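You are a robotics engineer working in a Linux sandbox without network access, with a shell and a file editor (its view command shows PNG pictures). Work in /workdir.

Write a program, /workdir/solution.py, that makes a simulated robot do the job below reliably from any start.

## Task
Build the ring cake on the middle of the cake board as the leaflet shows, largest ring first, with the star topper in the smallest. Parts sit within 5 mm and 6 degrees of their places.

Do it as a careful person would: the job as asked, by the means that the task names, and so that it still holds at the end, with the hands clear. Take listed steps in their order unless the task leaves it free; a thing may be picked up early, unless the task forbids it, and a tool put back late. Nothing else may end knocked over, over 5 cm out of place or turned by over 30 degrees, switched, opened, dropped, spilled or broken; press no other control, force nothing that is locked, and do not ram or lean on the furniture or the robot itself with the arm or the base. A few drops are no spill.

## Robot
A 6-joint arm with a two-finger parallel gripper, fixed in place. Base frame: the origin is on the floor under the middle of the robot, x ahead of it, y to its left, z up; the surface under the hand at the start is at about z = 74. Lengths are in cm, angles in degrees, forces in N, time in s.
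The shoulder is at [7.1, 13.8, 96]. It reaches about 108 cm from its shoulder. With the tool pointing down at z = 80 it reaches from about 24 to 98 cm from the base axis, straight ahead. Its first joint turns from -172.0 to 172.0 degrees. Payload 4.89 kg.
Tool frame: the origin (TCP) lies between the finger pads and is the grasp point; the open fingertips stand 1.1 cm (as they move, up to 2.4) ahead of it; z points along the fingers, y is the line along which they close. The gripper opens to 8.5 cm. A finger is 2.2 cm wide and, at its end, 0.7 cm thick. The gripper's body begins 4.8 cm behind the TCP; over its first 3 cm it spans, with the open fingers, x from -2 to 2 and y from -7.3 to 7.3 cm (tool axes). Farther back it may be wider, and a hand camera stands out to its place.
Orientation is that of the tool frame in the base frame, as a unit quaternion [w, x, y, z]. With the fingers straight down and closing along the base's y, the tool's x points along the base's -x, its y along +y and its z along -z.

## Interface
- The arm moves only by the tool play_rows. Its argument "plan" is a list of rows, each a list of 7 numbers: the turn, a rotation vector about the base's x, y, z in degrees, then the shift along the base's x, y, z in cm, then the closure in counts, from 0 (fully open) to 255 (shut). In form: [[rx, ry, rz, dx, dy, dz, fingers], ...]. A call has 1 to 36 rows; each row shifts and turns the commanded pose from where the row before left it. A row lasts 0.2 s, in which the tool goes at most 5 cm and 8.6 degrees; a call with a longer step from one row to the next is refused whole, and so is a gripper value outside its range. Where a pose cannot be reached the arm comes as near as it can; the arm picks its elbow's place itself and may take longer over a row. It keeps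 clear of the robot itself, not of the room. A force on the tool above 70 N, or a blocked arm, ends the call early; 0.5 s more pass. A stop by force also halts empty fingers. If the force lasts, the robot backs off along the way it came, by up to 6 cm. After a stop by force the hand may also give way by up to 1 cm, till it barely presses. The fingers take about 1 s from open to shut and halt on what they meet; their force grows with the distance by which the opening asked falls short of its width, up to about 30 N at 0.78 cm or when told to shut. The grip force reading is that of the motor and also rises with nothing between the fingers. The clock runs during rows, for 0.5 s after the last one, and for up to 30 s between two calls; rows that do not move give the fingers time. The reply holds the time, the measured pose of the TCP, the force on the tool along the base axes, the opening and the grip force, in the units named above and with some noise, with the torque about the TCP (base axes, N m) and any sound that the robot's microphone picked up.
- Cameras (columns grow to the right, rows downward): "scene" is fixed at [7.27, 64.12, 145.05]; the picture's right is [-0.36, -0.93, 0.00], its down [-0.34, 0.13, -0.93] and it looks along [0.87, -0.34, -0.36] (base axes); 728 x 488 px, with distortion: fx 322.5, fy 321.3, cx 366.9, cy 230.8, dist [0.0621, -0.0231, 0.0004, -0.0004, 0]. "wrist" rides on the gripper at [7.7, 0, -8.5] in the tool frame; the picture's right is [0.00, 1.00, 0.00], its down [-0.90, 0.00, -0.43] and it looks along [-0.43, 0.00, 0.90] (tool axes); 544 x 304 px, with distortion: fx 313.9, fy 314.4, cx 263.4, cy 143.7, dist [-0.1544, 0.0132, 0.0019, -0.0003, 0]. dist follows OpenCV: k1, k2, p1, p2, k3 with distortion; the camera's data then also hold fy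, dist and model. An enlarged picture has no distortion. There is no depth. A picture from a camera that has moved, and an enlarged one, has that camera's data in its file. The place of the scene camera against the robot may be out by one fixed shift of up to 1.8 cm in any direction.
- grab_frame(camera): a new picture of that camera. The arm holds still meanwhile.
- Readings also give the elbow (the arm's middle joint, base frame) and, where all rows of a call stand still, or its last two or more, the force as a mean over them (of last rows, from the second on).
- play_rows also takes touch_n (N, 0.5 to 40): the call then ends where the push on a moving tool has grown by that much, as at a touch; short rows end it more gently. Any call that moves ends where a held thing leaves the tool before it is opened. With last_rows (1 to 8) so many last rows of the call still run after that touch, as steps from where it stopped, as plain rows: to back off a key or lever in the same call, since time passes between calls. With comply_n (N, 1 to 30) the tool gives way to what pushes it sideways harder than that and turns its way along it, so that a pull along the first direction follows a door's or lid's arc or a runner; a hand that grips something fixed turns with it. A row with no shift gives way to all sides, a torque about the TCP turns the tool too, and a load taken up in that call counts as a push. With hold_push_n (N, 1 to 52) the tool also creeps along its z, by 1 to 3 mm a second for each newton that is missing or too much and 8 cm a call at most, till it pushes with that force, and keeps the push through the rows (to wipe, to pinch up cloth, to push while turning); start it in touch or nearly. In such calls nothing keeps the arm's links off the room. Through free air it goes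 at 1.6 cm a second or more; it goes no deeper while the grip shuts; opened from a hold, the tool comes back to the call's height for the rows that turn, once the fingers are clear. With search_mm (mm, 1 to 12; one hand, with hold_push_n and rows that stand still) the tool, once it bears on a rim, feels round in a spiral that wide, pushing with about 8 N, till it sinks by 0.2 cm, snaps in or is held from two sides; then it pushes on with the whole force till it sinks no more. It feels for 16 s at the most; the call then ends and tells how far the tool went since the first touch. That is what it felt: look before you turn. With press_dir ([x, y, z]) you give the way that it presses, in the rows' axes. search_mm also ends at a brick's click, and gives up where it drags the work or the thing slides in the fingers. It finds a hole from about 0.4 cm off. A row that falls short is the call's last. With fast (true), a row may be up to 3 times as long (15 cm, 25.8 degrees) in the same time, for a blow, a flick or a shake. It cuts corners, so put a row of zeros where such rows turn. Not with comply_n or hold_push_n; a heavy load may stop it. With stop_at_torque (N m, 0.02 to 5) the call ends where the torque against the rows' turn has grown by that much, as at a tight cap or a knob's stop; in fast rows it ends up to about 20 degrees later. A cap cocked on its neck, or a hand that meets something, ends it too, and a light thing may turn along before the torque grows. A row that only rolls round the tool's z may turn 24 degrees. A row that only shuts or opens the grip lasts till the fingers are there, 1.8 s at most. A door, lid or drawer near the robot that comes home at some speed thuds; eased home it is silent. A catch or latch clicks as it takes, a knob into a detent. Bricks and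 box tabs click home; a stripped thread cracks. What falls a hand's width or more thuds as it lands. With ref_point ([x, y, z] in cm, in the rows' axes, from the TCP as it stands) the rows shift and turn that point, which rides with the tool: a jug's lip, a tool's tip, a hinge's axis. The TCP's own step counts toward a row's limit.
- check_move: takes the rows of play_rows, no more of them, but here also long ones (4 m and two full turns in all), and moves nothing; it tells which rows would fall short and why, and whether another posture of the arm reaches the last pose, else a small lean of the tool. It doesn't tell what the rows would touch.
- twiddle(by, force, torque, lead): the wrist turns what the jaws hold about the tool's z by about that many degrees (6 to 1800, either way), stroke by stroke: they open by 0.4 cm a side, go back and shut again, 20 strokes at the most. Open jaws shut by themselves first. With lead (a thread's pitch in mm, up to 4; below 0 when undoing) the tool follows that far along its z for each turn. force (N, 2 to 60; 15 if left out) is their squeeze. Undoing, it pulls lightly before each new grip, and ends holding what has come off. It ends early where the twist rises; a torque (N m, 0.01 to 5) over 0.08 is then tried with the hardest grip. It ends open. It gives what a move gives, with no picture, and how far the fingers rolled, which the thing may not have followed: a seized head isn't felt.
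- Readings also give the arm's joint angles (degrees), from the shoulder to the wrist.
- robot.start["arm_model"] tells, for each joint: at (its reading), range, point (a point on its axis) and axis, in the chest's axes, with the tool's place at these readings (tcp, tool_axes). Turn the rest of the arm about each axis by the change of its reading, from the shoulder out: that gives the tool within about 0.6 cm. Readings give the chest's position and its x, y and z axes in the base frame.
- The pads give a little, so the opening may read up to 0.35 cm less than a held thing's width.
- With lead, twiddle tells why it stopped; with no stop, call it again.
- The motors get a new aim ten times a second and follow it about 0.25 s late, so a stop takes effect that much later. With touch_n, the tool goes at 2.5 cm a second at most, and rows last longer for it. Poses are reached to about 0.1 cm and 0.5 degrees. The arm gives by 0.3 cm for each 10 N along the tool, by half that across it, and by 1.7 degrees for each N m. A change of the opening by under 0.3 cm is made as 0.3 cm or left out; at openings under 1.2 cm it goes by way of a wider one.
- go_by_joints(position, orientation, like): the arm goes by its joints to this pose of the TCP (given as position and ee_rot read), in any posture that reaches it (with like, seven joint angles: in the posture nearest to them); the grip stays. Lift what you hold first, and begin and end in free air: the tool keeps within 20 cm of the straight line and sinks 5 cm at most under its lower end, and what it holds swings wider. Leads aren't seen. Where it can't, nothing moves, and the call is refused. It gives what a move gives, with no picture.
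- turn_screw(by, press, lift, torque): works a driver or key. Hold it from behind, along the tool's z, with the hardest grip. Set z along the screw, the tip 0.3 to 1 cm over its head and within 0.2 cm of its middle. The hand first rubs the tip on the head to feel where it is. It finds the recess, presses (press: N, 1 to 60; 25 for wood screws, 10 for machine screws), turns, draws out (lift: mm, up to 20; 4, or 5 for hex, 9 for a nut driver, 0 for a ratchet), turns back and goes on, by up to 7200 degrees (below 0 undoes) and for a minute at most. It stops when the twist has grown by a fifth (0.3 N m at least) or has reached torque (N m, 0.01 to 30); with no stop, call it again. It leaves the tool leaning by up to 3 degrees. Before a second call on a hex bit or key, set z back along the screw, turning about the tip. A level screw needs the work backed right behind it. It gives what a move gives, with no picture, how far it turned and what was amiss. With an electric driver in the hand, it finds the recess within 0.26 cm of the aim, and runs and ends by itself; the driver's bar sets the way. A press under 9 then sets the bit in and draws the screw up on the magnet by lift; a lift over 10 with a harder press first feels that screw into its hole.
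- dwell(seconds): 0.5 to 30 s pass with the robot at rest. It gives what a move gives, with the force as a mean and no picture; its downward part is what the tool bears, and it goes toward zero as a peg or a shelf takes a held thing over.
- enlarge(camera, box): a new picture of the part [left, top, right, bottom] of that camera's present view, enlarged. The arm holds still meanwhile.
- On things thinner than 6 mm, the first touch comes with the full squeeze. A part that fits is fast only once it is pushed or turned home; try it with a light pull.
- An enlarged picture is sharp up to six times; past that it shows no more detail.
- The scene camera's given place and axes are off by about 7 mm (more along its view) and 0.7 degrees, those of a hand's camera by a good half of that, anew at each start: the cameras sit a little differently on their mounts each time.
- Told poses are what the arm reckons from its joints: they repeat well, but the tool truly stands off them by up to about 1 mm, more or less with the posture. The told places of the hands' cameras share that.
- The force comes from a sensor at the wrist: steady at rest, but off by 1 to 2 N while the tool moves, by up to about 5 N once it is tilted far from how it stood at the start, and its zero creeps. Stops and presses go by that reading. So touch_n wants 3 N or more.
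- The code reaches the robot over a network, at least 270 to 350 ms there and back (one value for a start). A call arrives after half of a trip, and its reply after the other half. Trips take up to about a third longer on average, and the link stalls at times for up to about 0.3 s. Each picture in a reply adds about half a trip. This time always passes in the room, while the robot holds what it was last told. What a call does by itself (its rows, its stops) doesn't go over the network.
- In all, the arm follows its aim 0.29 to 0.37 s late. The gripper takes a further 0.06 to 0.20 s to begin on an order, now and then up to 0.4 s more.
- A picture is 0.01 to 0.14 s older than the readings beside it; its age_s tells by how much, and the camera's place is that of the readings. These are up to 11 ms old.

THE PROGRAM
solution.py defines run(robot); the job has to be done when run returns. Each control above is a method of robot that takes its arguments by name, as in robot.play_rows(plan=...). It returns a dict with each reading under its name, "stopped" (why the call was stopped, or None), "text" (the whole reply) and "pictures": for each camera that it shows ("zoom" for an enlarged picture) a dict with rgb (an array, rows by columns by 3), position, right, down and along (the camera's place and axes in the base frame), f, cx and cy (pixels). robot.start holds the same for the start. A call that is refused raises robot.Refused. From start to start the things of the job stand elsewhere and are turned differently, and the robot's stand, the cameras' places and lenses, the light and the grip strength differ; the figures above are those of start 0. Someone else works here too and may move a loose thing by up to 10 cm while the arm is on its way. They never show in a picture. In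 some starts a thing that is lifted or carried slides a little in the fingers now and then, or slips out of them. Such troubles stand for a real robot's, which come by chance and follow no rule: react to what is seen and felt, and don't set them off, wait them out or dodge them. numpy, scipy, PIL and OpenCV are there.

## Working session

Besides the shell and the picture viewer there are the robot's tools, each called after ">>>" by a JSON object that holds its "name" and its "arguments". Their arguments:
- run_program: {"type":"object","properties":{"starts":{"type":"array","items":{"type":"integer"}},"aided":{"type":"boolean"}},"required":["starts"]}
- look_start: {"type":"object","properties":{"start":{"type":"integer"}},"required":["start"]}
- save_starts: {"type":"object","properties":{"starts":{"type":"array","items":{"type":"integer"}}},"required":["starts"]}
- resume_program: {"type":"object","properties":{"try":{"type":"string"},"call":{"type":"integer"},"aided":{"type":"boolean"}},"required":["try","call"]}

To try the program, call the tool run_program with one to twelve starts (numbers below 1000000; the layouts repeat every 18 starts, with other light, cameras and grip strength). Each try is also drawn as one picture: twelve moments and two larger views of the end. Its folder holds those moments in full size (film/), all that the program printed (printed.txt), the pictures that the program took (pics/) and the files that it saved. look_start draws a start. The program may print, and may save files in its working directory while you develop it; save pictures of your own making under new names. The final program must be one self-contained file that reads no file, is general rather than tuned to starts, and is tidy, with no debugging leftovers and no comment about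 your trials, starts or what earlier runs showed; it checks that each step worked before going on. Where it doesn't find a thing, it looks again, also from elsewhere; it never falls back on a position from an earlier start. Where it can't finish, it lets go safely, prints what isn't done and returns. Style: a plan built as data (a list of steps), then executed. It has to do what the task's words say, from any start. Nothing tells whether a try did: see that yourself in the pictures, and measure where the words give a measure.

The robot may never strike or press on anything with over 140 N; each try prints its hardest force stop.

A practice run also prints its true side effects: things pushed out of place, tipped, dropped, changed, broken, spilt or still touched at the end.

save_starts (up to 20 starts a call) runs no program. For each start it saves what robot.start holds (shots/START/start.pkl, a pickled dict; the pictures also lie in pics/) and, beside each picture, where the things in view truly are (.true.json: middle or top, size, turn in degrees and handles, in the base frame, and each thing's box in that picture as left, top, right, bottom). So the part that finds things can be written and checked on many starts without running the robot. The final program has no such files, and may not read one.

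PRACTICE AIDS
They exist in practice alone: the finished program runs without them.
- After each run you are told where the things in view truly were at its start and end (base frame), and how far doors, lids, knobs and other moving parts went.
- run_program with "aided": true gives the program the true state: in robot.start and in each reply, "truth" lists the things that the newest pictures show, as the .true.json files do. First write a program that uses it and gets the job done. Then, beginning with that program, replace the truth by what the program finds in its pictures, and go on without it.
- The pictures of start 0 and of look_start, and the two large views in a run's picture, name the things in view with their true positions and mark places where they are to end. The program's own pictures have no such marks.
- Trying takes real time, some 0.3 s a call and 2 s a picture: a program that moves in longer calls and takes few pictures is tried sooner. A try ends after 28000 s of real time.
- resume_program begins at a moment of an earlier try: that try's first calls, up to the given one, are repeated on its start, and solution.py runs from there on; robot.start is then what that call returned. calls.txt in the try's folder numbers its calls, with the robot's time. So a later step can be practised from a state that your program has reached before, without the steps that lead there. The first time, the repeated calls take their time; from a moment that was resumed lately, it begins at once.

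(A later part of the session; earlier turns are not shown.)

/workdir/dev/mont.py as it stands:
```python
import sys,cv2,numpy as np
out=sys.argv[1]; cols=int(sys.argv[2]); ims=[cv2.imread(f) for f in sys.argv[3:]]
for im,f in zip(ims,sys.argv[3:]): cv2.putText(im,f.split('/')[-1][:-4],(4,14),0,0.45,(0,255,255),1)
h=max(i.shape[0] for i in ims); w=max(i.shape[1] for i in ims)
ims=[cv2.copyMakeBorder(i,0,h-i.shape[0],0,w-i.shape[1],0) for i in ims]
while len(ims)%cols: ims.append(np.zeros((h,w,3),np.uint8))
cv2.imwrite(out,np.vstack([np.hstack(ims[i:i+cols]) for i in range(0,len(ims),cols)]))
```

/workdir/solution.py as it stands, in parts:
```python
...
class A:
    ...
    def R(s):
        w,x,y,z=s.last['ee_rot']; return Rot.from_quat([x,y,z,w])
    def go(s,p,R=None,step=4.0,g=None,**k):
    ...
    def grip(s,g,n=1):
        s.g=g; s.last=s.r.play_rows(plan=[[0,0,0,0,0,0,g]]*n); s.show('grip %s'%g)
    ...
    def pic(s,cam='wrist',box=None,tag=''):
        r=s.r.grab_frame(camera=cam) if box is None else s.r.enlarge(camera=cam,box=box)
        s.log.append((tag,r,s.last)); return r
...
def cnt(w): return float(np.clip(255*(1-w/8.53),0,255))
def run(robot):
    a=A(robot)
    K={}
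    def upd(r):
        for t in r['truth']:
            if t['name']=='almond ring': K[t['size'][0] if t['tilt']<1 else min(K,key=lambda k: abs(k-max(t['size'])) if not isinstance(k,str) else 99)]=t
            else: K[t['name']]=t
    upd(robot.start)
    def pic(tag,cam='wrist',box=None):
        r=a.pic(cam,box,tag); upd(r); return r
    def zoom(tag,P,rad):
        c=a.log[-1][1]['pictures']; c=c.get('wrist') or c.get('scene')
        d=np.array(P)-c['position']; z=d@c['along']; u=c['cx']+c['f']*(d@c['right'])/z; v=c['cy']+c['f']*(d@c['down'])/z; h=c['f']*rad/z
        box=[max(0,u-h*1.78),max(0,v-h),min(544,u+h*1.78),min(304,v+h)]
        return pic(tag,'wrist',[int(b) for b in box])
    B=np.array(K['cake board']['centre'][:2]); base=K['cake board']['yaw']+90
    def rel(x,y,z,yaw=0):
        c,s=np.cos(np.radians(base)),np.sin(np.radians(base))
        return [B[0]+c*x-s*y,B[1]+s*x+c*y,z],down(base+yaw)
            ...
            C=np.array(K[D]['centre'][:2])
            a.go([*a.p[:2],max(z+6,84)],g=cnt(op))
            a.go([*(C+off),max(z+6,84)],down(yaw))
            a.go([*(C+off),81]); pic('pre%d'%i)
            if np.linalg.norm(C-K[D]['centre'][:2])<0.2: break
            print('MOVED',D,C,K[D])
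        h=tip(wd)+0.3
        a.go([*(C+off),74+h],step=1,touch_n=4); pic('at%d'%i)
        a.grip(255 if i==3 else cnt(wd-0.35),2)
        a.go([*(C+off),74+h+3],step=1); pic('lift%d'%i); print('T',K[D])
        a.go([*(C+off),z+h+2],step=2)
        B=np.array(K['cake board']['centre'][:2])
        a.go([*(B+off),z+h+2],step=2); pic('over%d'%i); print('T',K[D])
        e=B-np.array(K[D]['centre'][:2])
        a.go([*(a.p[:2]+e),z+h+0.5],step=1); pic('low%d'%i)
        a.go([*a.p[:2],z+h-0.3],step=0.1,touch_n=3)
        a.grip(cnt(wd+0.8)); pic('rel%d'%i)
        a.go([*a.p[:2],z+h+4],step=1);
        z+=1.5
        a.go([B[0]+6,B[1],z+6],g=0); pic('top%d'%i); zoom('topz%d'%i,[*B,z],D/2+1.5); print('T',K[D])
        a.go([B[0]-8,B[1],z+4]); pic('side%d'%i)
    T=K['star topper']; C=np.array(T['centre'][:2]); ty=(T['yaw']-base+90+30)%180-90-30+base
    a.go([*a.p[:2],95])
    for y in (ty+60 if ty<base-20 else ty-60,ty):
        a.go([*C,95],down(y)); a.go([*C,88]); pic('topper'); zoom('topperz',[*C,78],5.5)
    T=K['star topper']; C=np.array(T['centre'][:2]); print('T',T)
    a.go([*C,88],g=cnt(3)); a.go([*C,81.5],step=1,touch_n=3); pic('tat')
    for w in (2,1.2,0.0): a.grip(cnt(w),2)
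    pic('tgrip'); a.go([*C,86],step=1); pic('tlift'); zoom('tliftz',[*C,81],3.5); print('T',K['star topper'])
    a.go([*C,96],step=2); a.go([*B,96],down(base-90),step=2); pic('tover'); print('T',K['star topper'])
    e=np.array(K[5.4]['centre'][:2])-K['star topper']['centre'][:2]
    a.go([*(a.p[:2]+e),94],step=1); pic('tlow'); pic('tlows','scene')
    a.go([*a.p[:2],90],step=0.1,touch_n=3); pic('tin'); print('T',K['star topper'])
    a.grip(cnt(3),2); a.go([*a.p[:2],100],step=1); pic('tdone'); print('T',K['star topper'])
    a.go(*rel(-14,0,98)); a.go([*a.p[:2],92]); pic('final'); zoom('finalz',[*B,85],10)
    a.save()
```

View /workdir/pics/m.png

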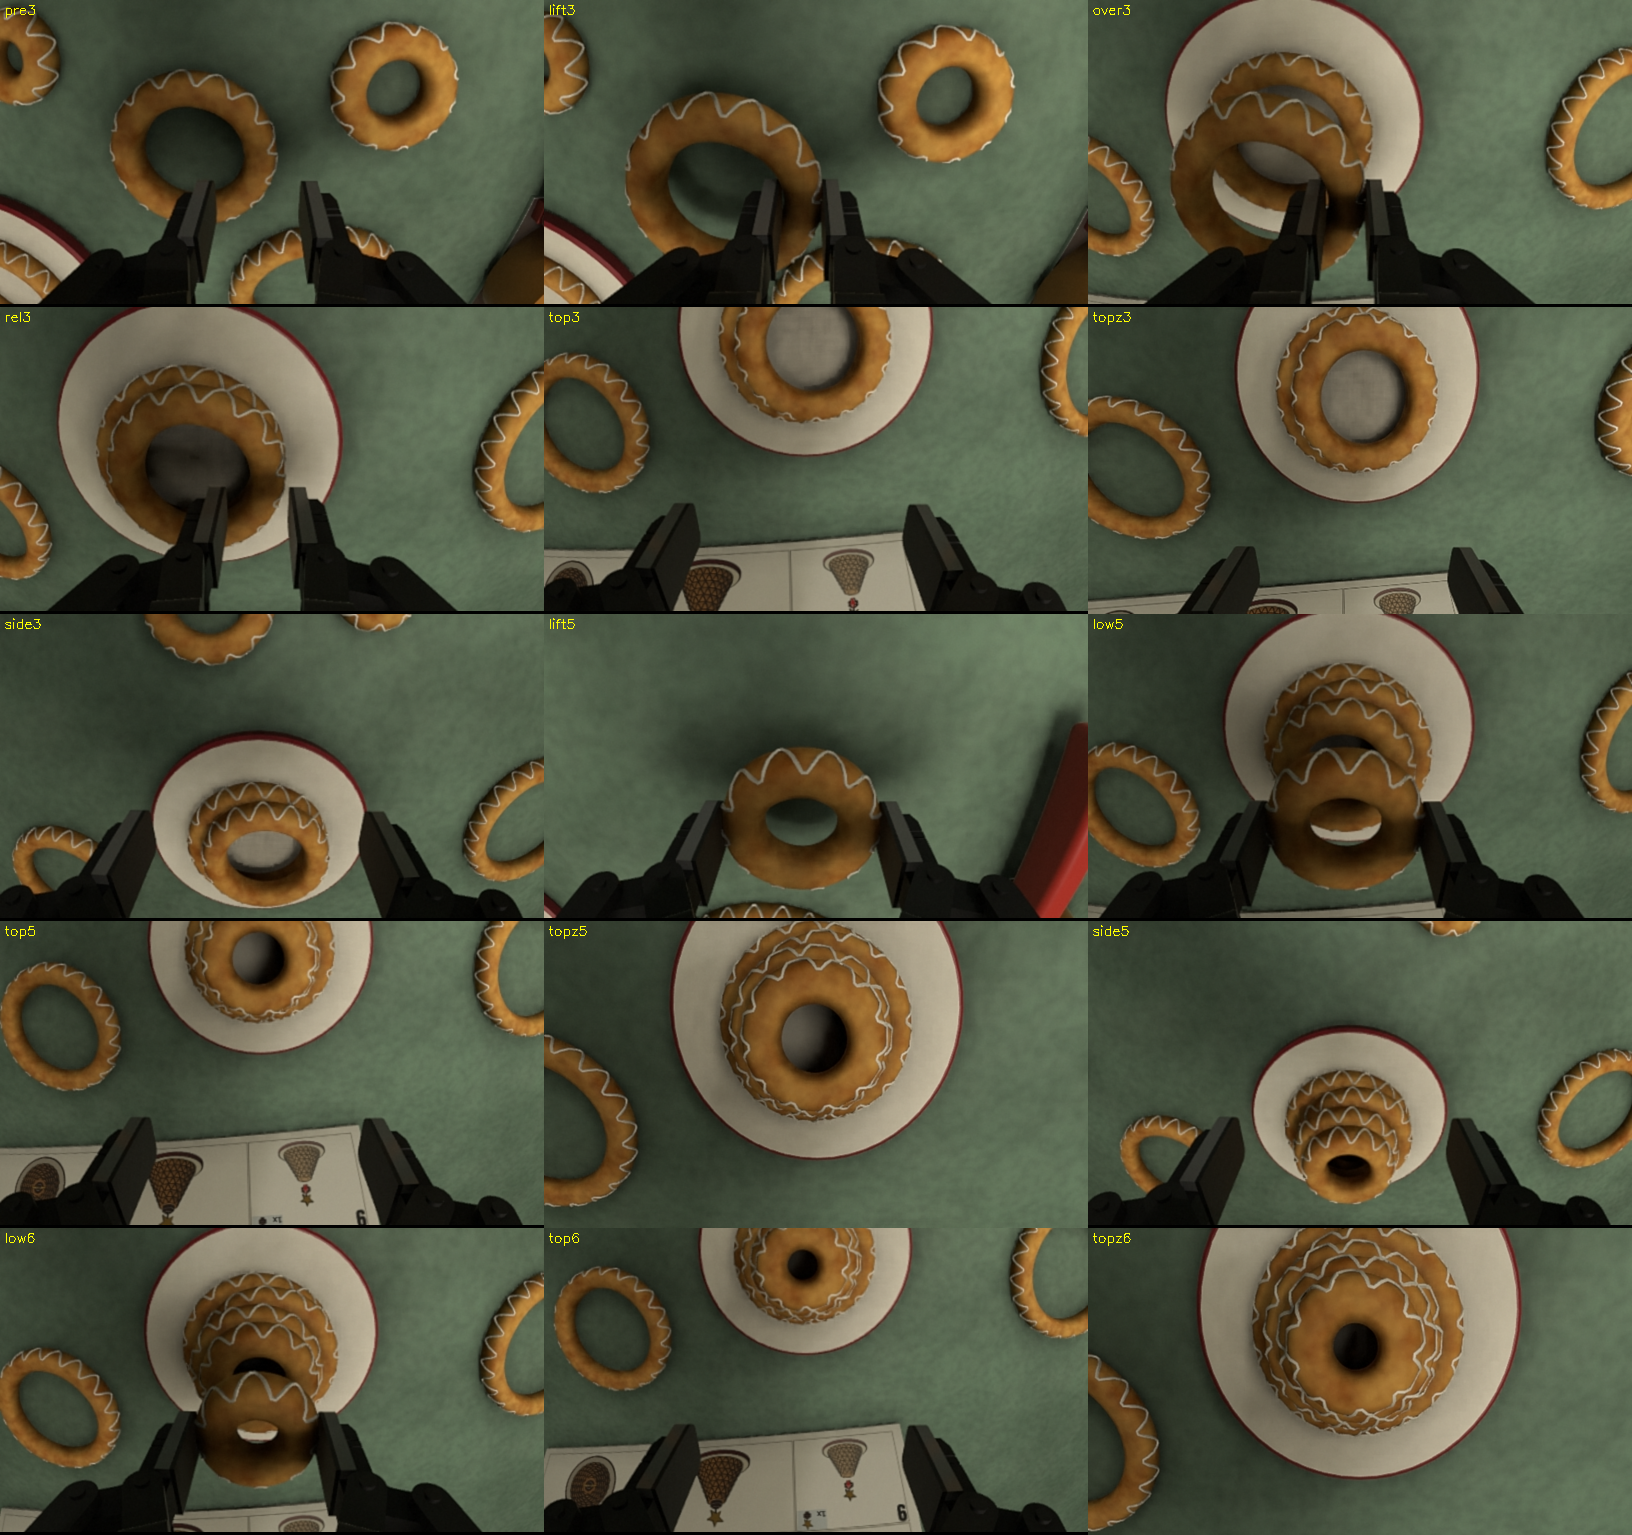

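```bash
cd /workdir; python3 -c "
import pickle,cv2
L=pickle.load(open('runs/005_start5/log.pkl','rb'))
for i,(t,r,l) in enumerate(L):
    p=list(r['pictures'].values())[0]
    if t in('survey','topper','topperz'): cv2.imwrite(f'pics/r5/{t}{i}.png',p['rgb'][...,::-1])
"; cd pics/r5; python3 ../../dev/mont.py ../m.png 3 survey[0-5].png topper[0-9]*.png topperz[0-9]*.png tat.png tlift.png tliftz.png tlow.png tdone.png finalz.png
```

```text
(no output)
```

View /workdir/pics/m.png

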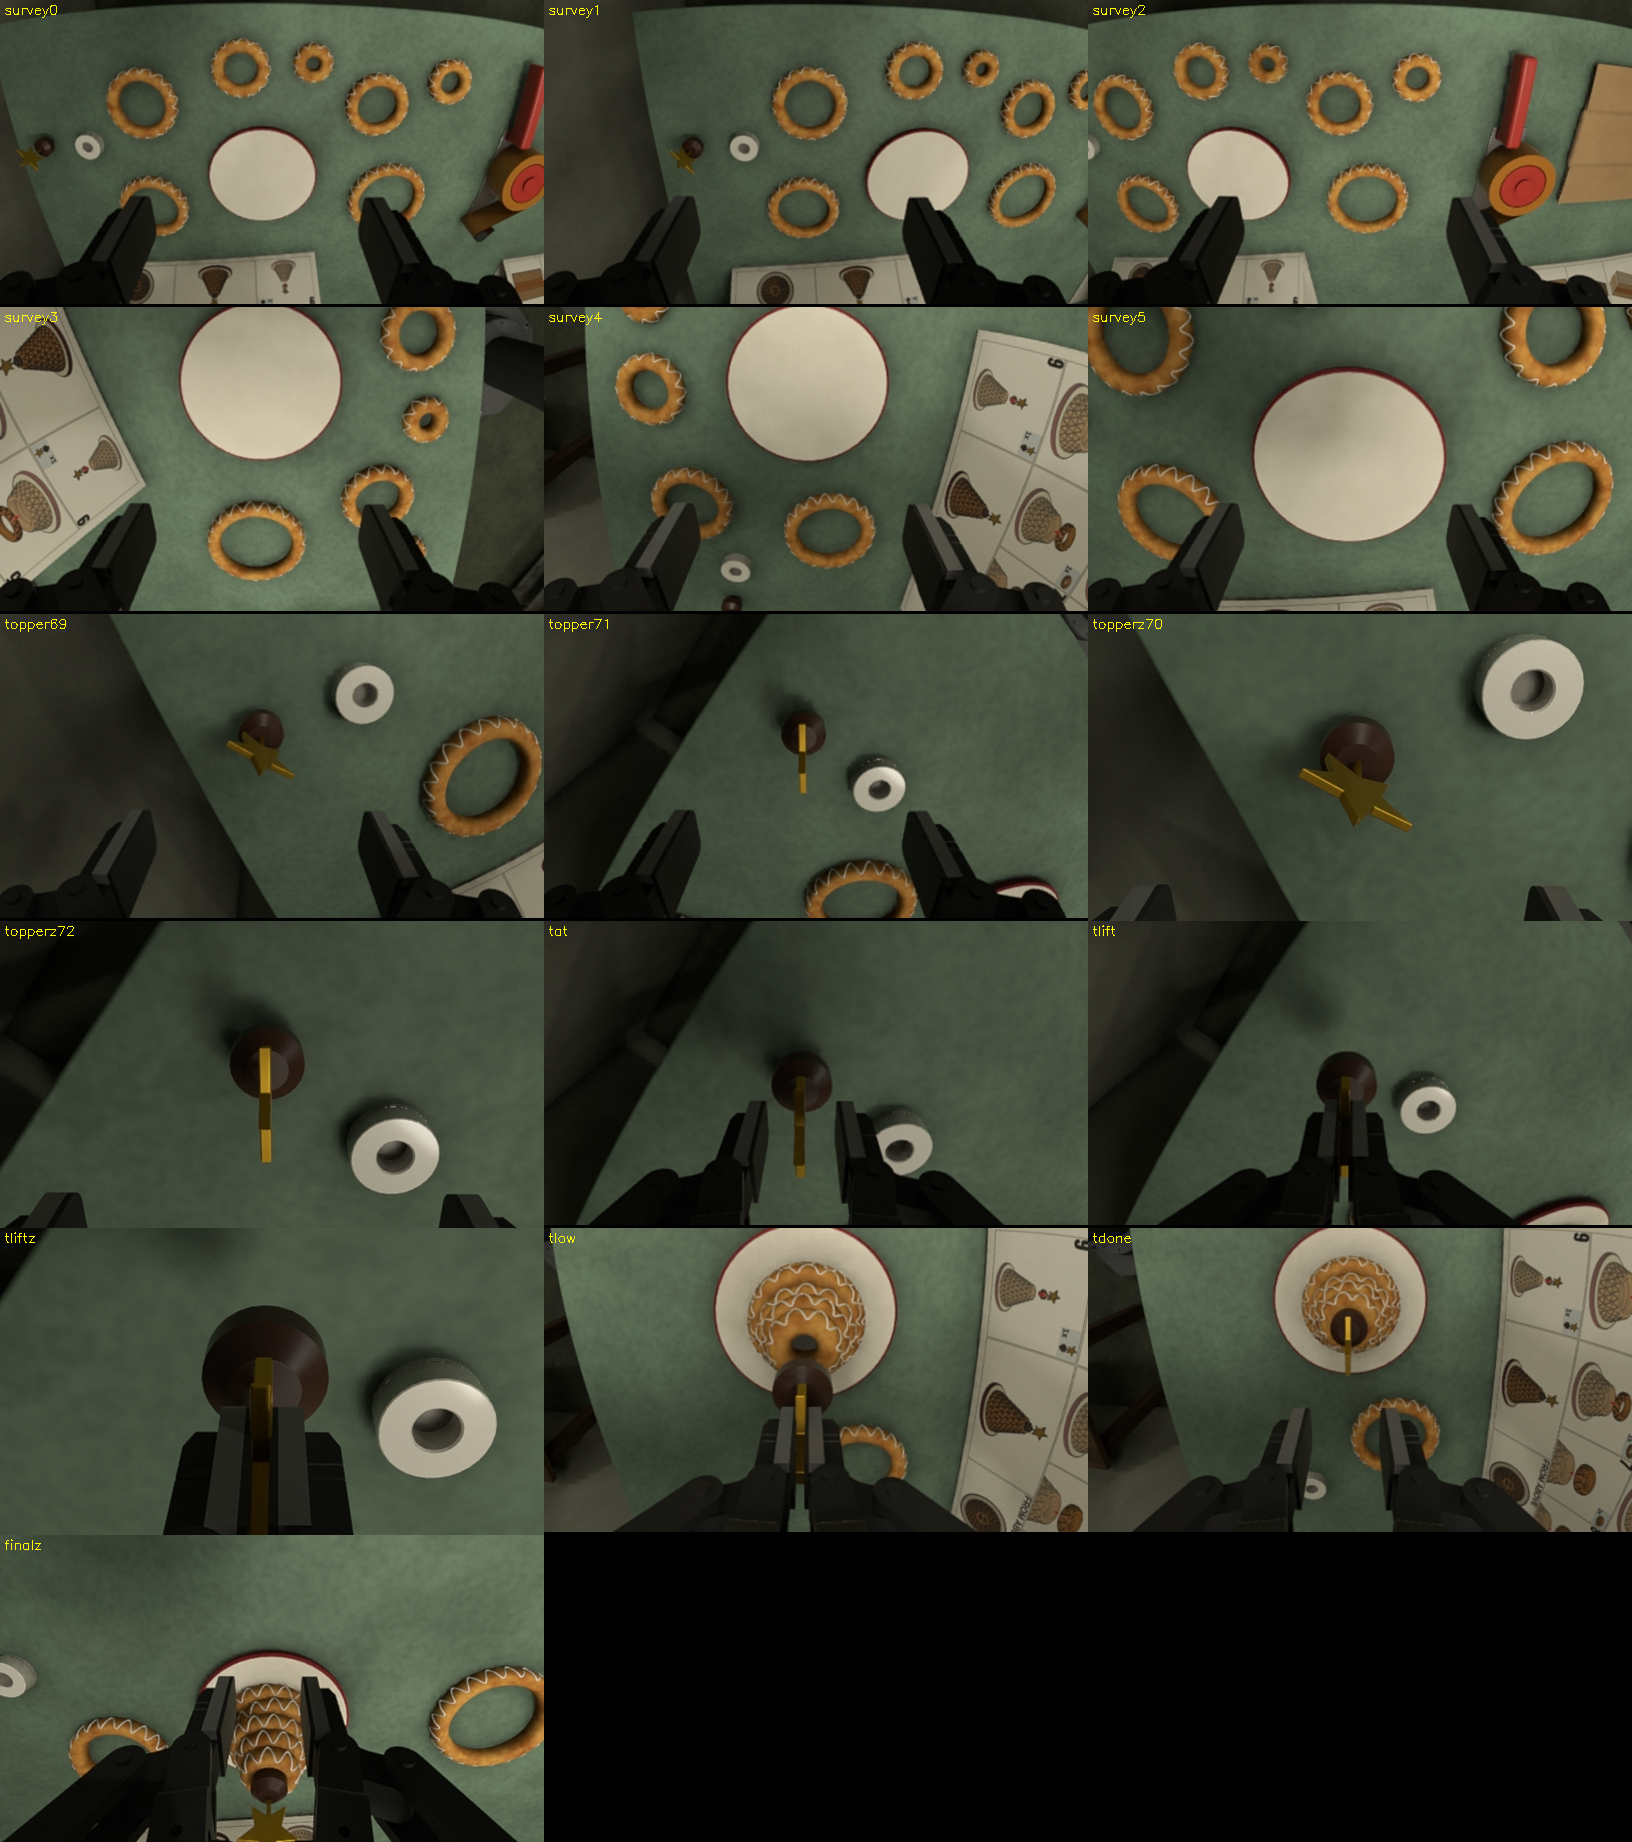

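```bash
cd /workdir; cp solution.py dev/aided1.py; python3 - <<'E'
s=open('solution.py').read()
s=s.replace("a.grip(255 if i==3 else cnt(wd-0.35),2)","a.grip(cnt(wd-SF) if wall else cnt(D-0.3-0.4),2)")
s=s.replace("    z=75.2\n","    z=75.2; SF=[0.6,0.75,0.9,1.9][int(abs(robot.start['position'][0]*100))%4]; print('SF',SF)\n")
s=s.replace("""; print('T',K[D])""","""; rep(D)""").replace("""; print('T',K['star topper'])""","""; rep('star topper')""")
s=s.replace("    upd(robot.start)\n","""    upd(robot.start)
    def rep(D):
        t=K[D]; print('REL',a.log[-1][0],a.last['clock'],np.round(a.R.inv().apply(np.array(t['centre'])-a.p),2),t['centre'],'yaw',t['yaw'],'tilt',t['tilt'],'op',a.last['opening'],a.last['grasp_force'])
""")
s=s.replace("pic('low%d'%i)","pic('low%d'%i); rep(D)").replace("e=B-np.array(K[D]['centre'][:2])","e=np.clip(B-np.array(K[D]['centre'][:2]),-1.5,1.5)")
s=s.replace("pic('tlow')","pic('tlow'); rep('star topper')").replace("[*C,96],step=2); a.go([*B,96]","[*C,99],step=2); a.go([*B,99]").replace("+e),94]","+e),94.5]").replace("[*a.p[:2],90],step=0.1","[*a.p[:2],91.5],step=0.1")
s=s.replace("a.go(*rel(-14,0,98)); a.go([*a.p[:2],92])","a.go(*rel(-20,0,100)); a.go([*a.p[:2],92])")
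s=s.replace("a.go([*(C+off),74+h+3],step=1)","a.go([*(C+off),74+h+2],step=1)")
s=s.replace("a.go([B[0]+6,B[1],z+6],g=0)","a.go(rel(4,0,z+6)[0],g=0)").replace("a.go([B[0]-8,B[1],z+4])","a.go(rel(-8,0,z+4)[0])")
s=s.replace("        if t['name']=='almond ring'","XX") if False else s
s=s.replace("K[t['size'][0] if t['tilt']<1 else min(K,key=lambda k: abs(k-max(t['size'])) if not isinstance(k,str) else 99)]=t","K[min([13.2,11.9,10.6,9.3,8.0,6.7,5.4],key=lambda k: abs(k-max(t['size'])))]=t")
open('solution.py','w').write(s)
E
grep -n "SF\|rep(" solution.py | head -20
```

```text
40:    def rep(D):
55:    z=75.2; SF=[0.6,0.75,0.9,1.9][int(abs(robot.start['position'][0]*100))%4]; print('SF',SF)
71:        a.grip(cnt(wd-SF) if wall else cnt(D-0.3-0.4),2)
72:        a.go([*(C+off),74+h+2],step=1); pic('lift%d'%i); rep(D)
75:        a.go([*(B+off),z+h+2],step=2); pic('over%d'%i); rep(D)
77:        a.go([*(a.p[:2]+e),z+h+0.5],step=1); pic('low%d'%i); rep(D)
82:        a.go(rel(4,0,z+6)[0],g=0); pic('top%d'%i); zoom('topz%d'%i,[*B,z],D/2+1.5); rep(D)
91:    pic('tgrip'); a.go([*C,86],step=1); pic('tlift'); zoom('tliftz',[*C,81],3.5); rep('star topper')
92:    a.go([*C,99],step=2); a.go([*B,99],down(base-90),step=2); pic('tover'); rep('star topper')
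94:    a.go([*(a.p[:2]+e),94.5],step=1); pic('tlow'); rep('star topper'); pic('tlows','scene')
95:    a.go([*a.p[:2],91.5],step=0.1,touch_n=3); pic('tin'); rep('star topper')
96:    a.grip(cnt(3),2); a.go([*a.p[:2],100],step=1); pic('tdone'); rep('star topper')
```

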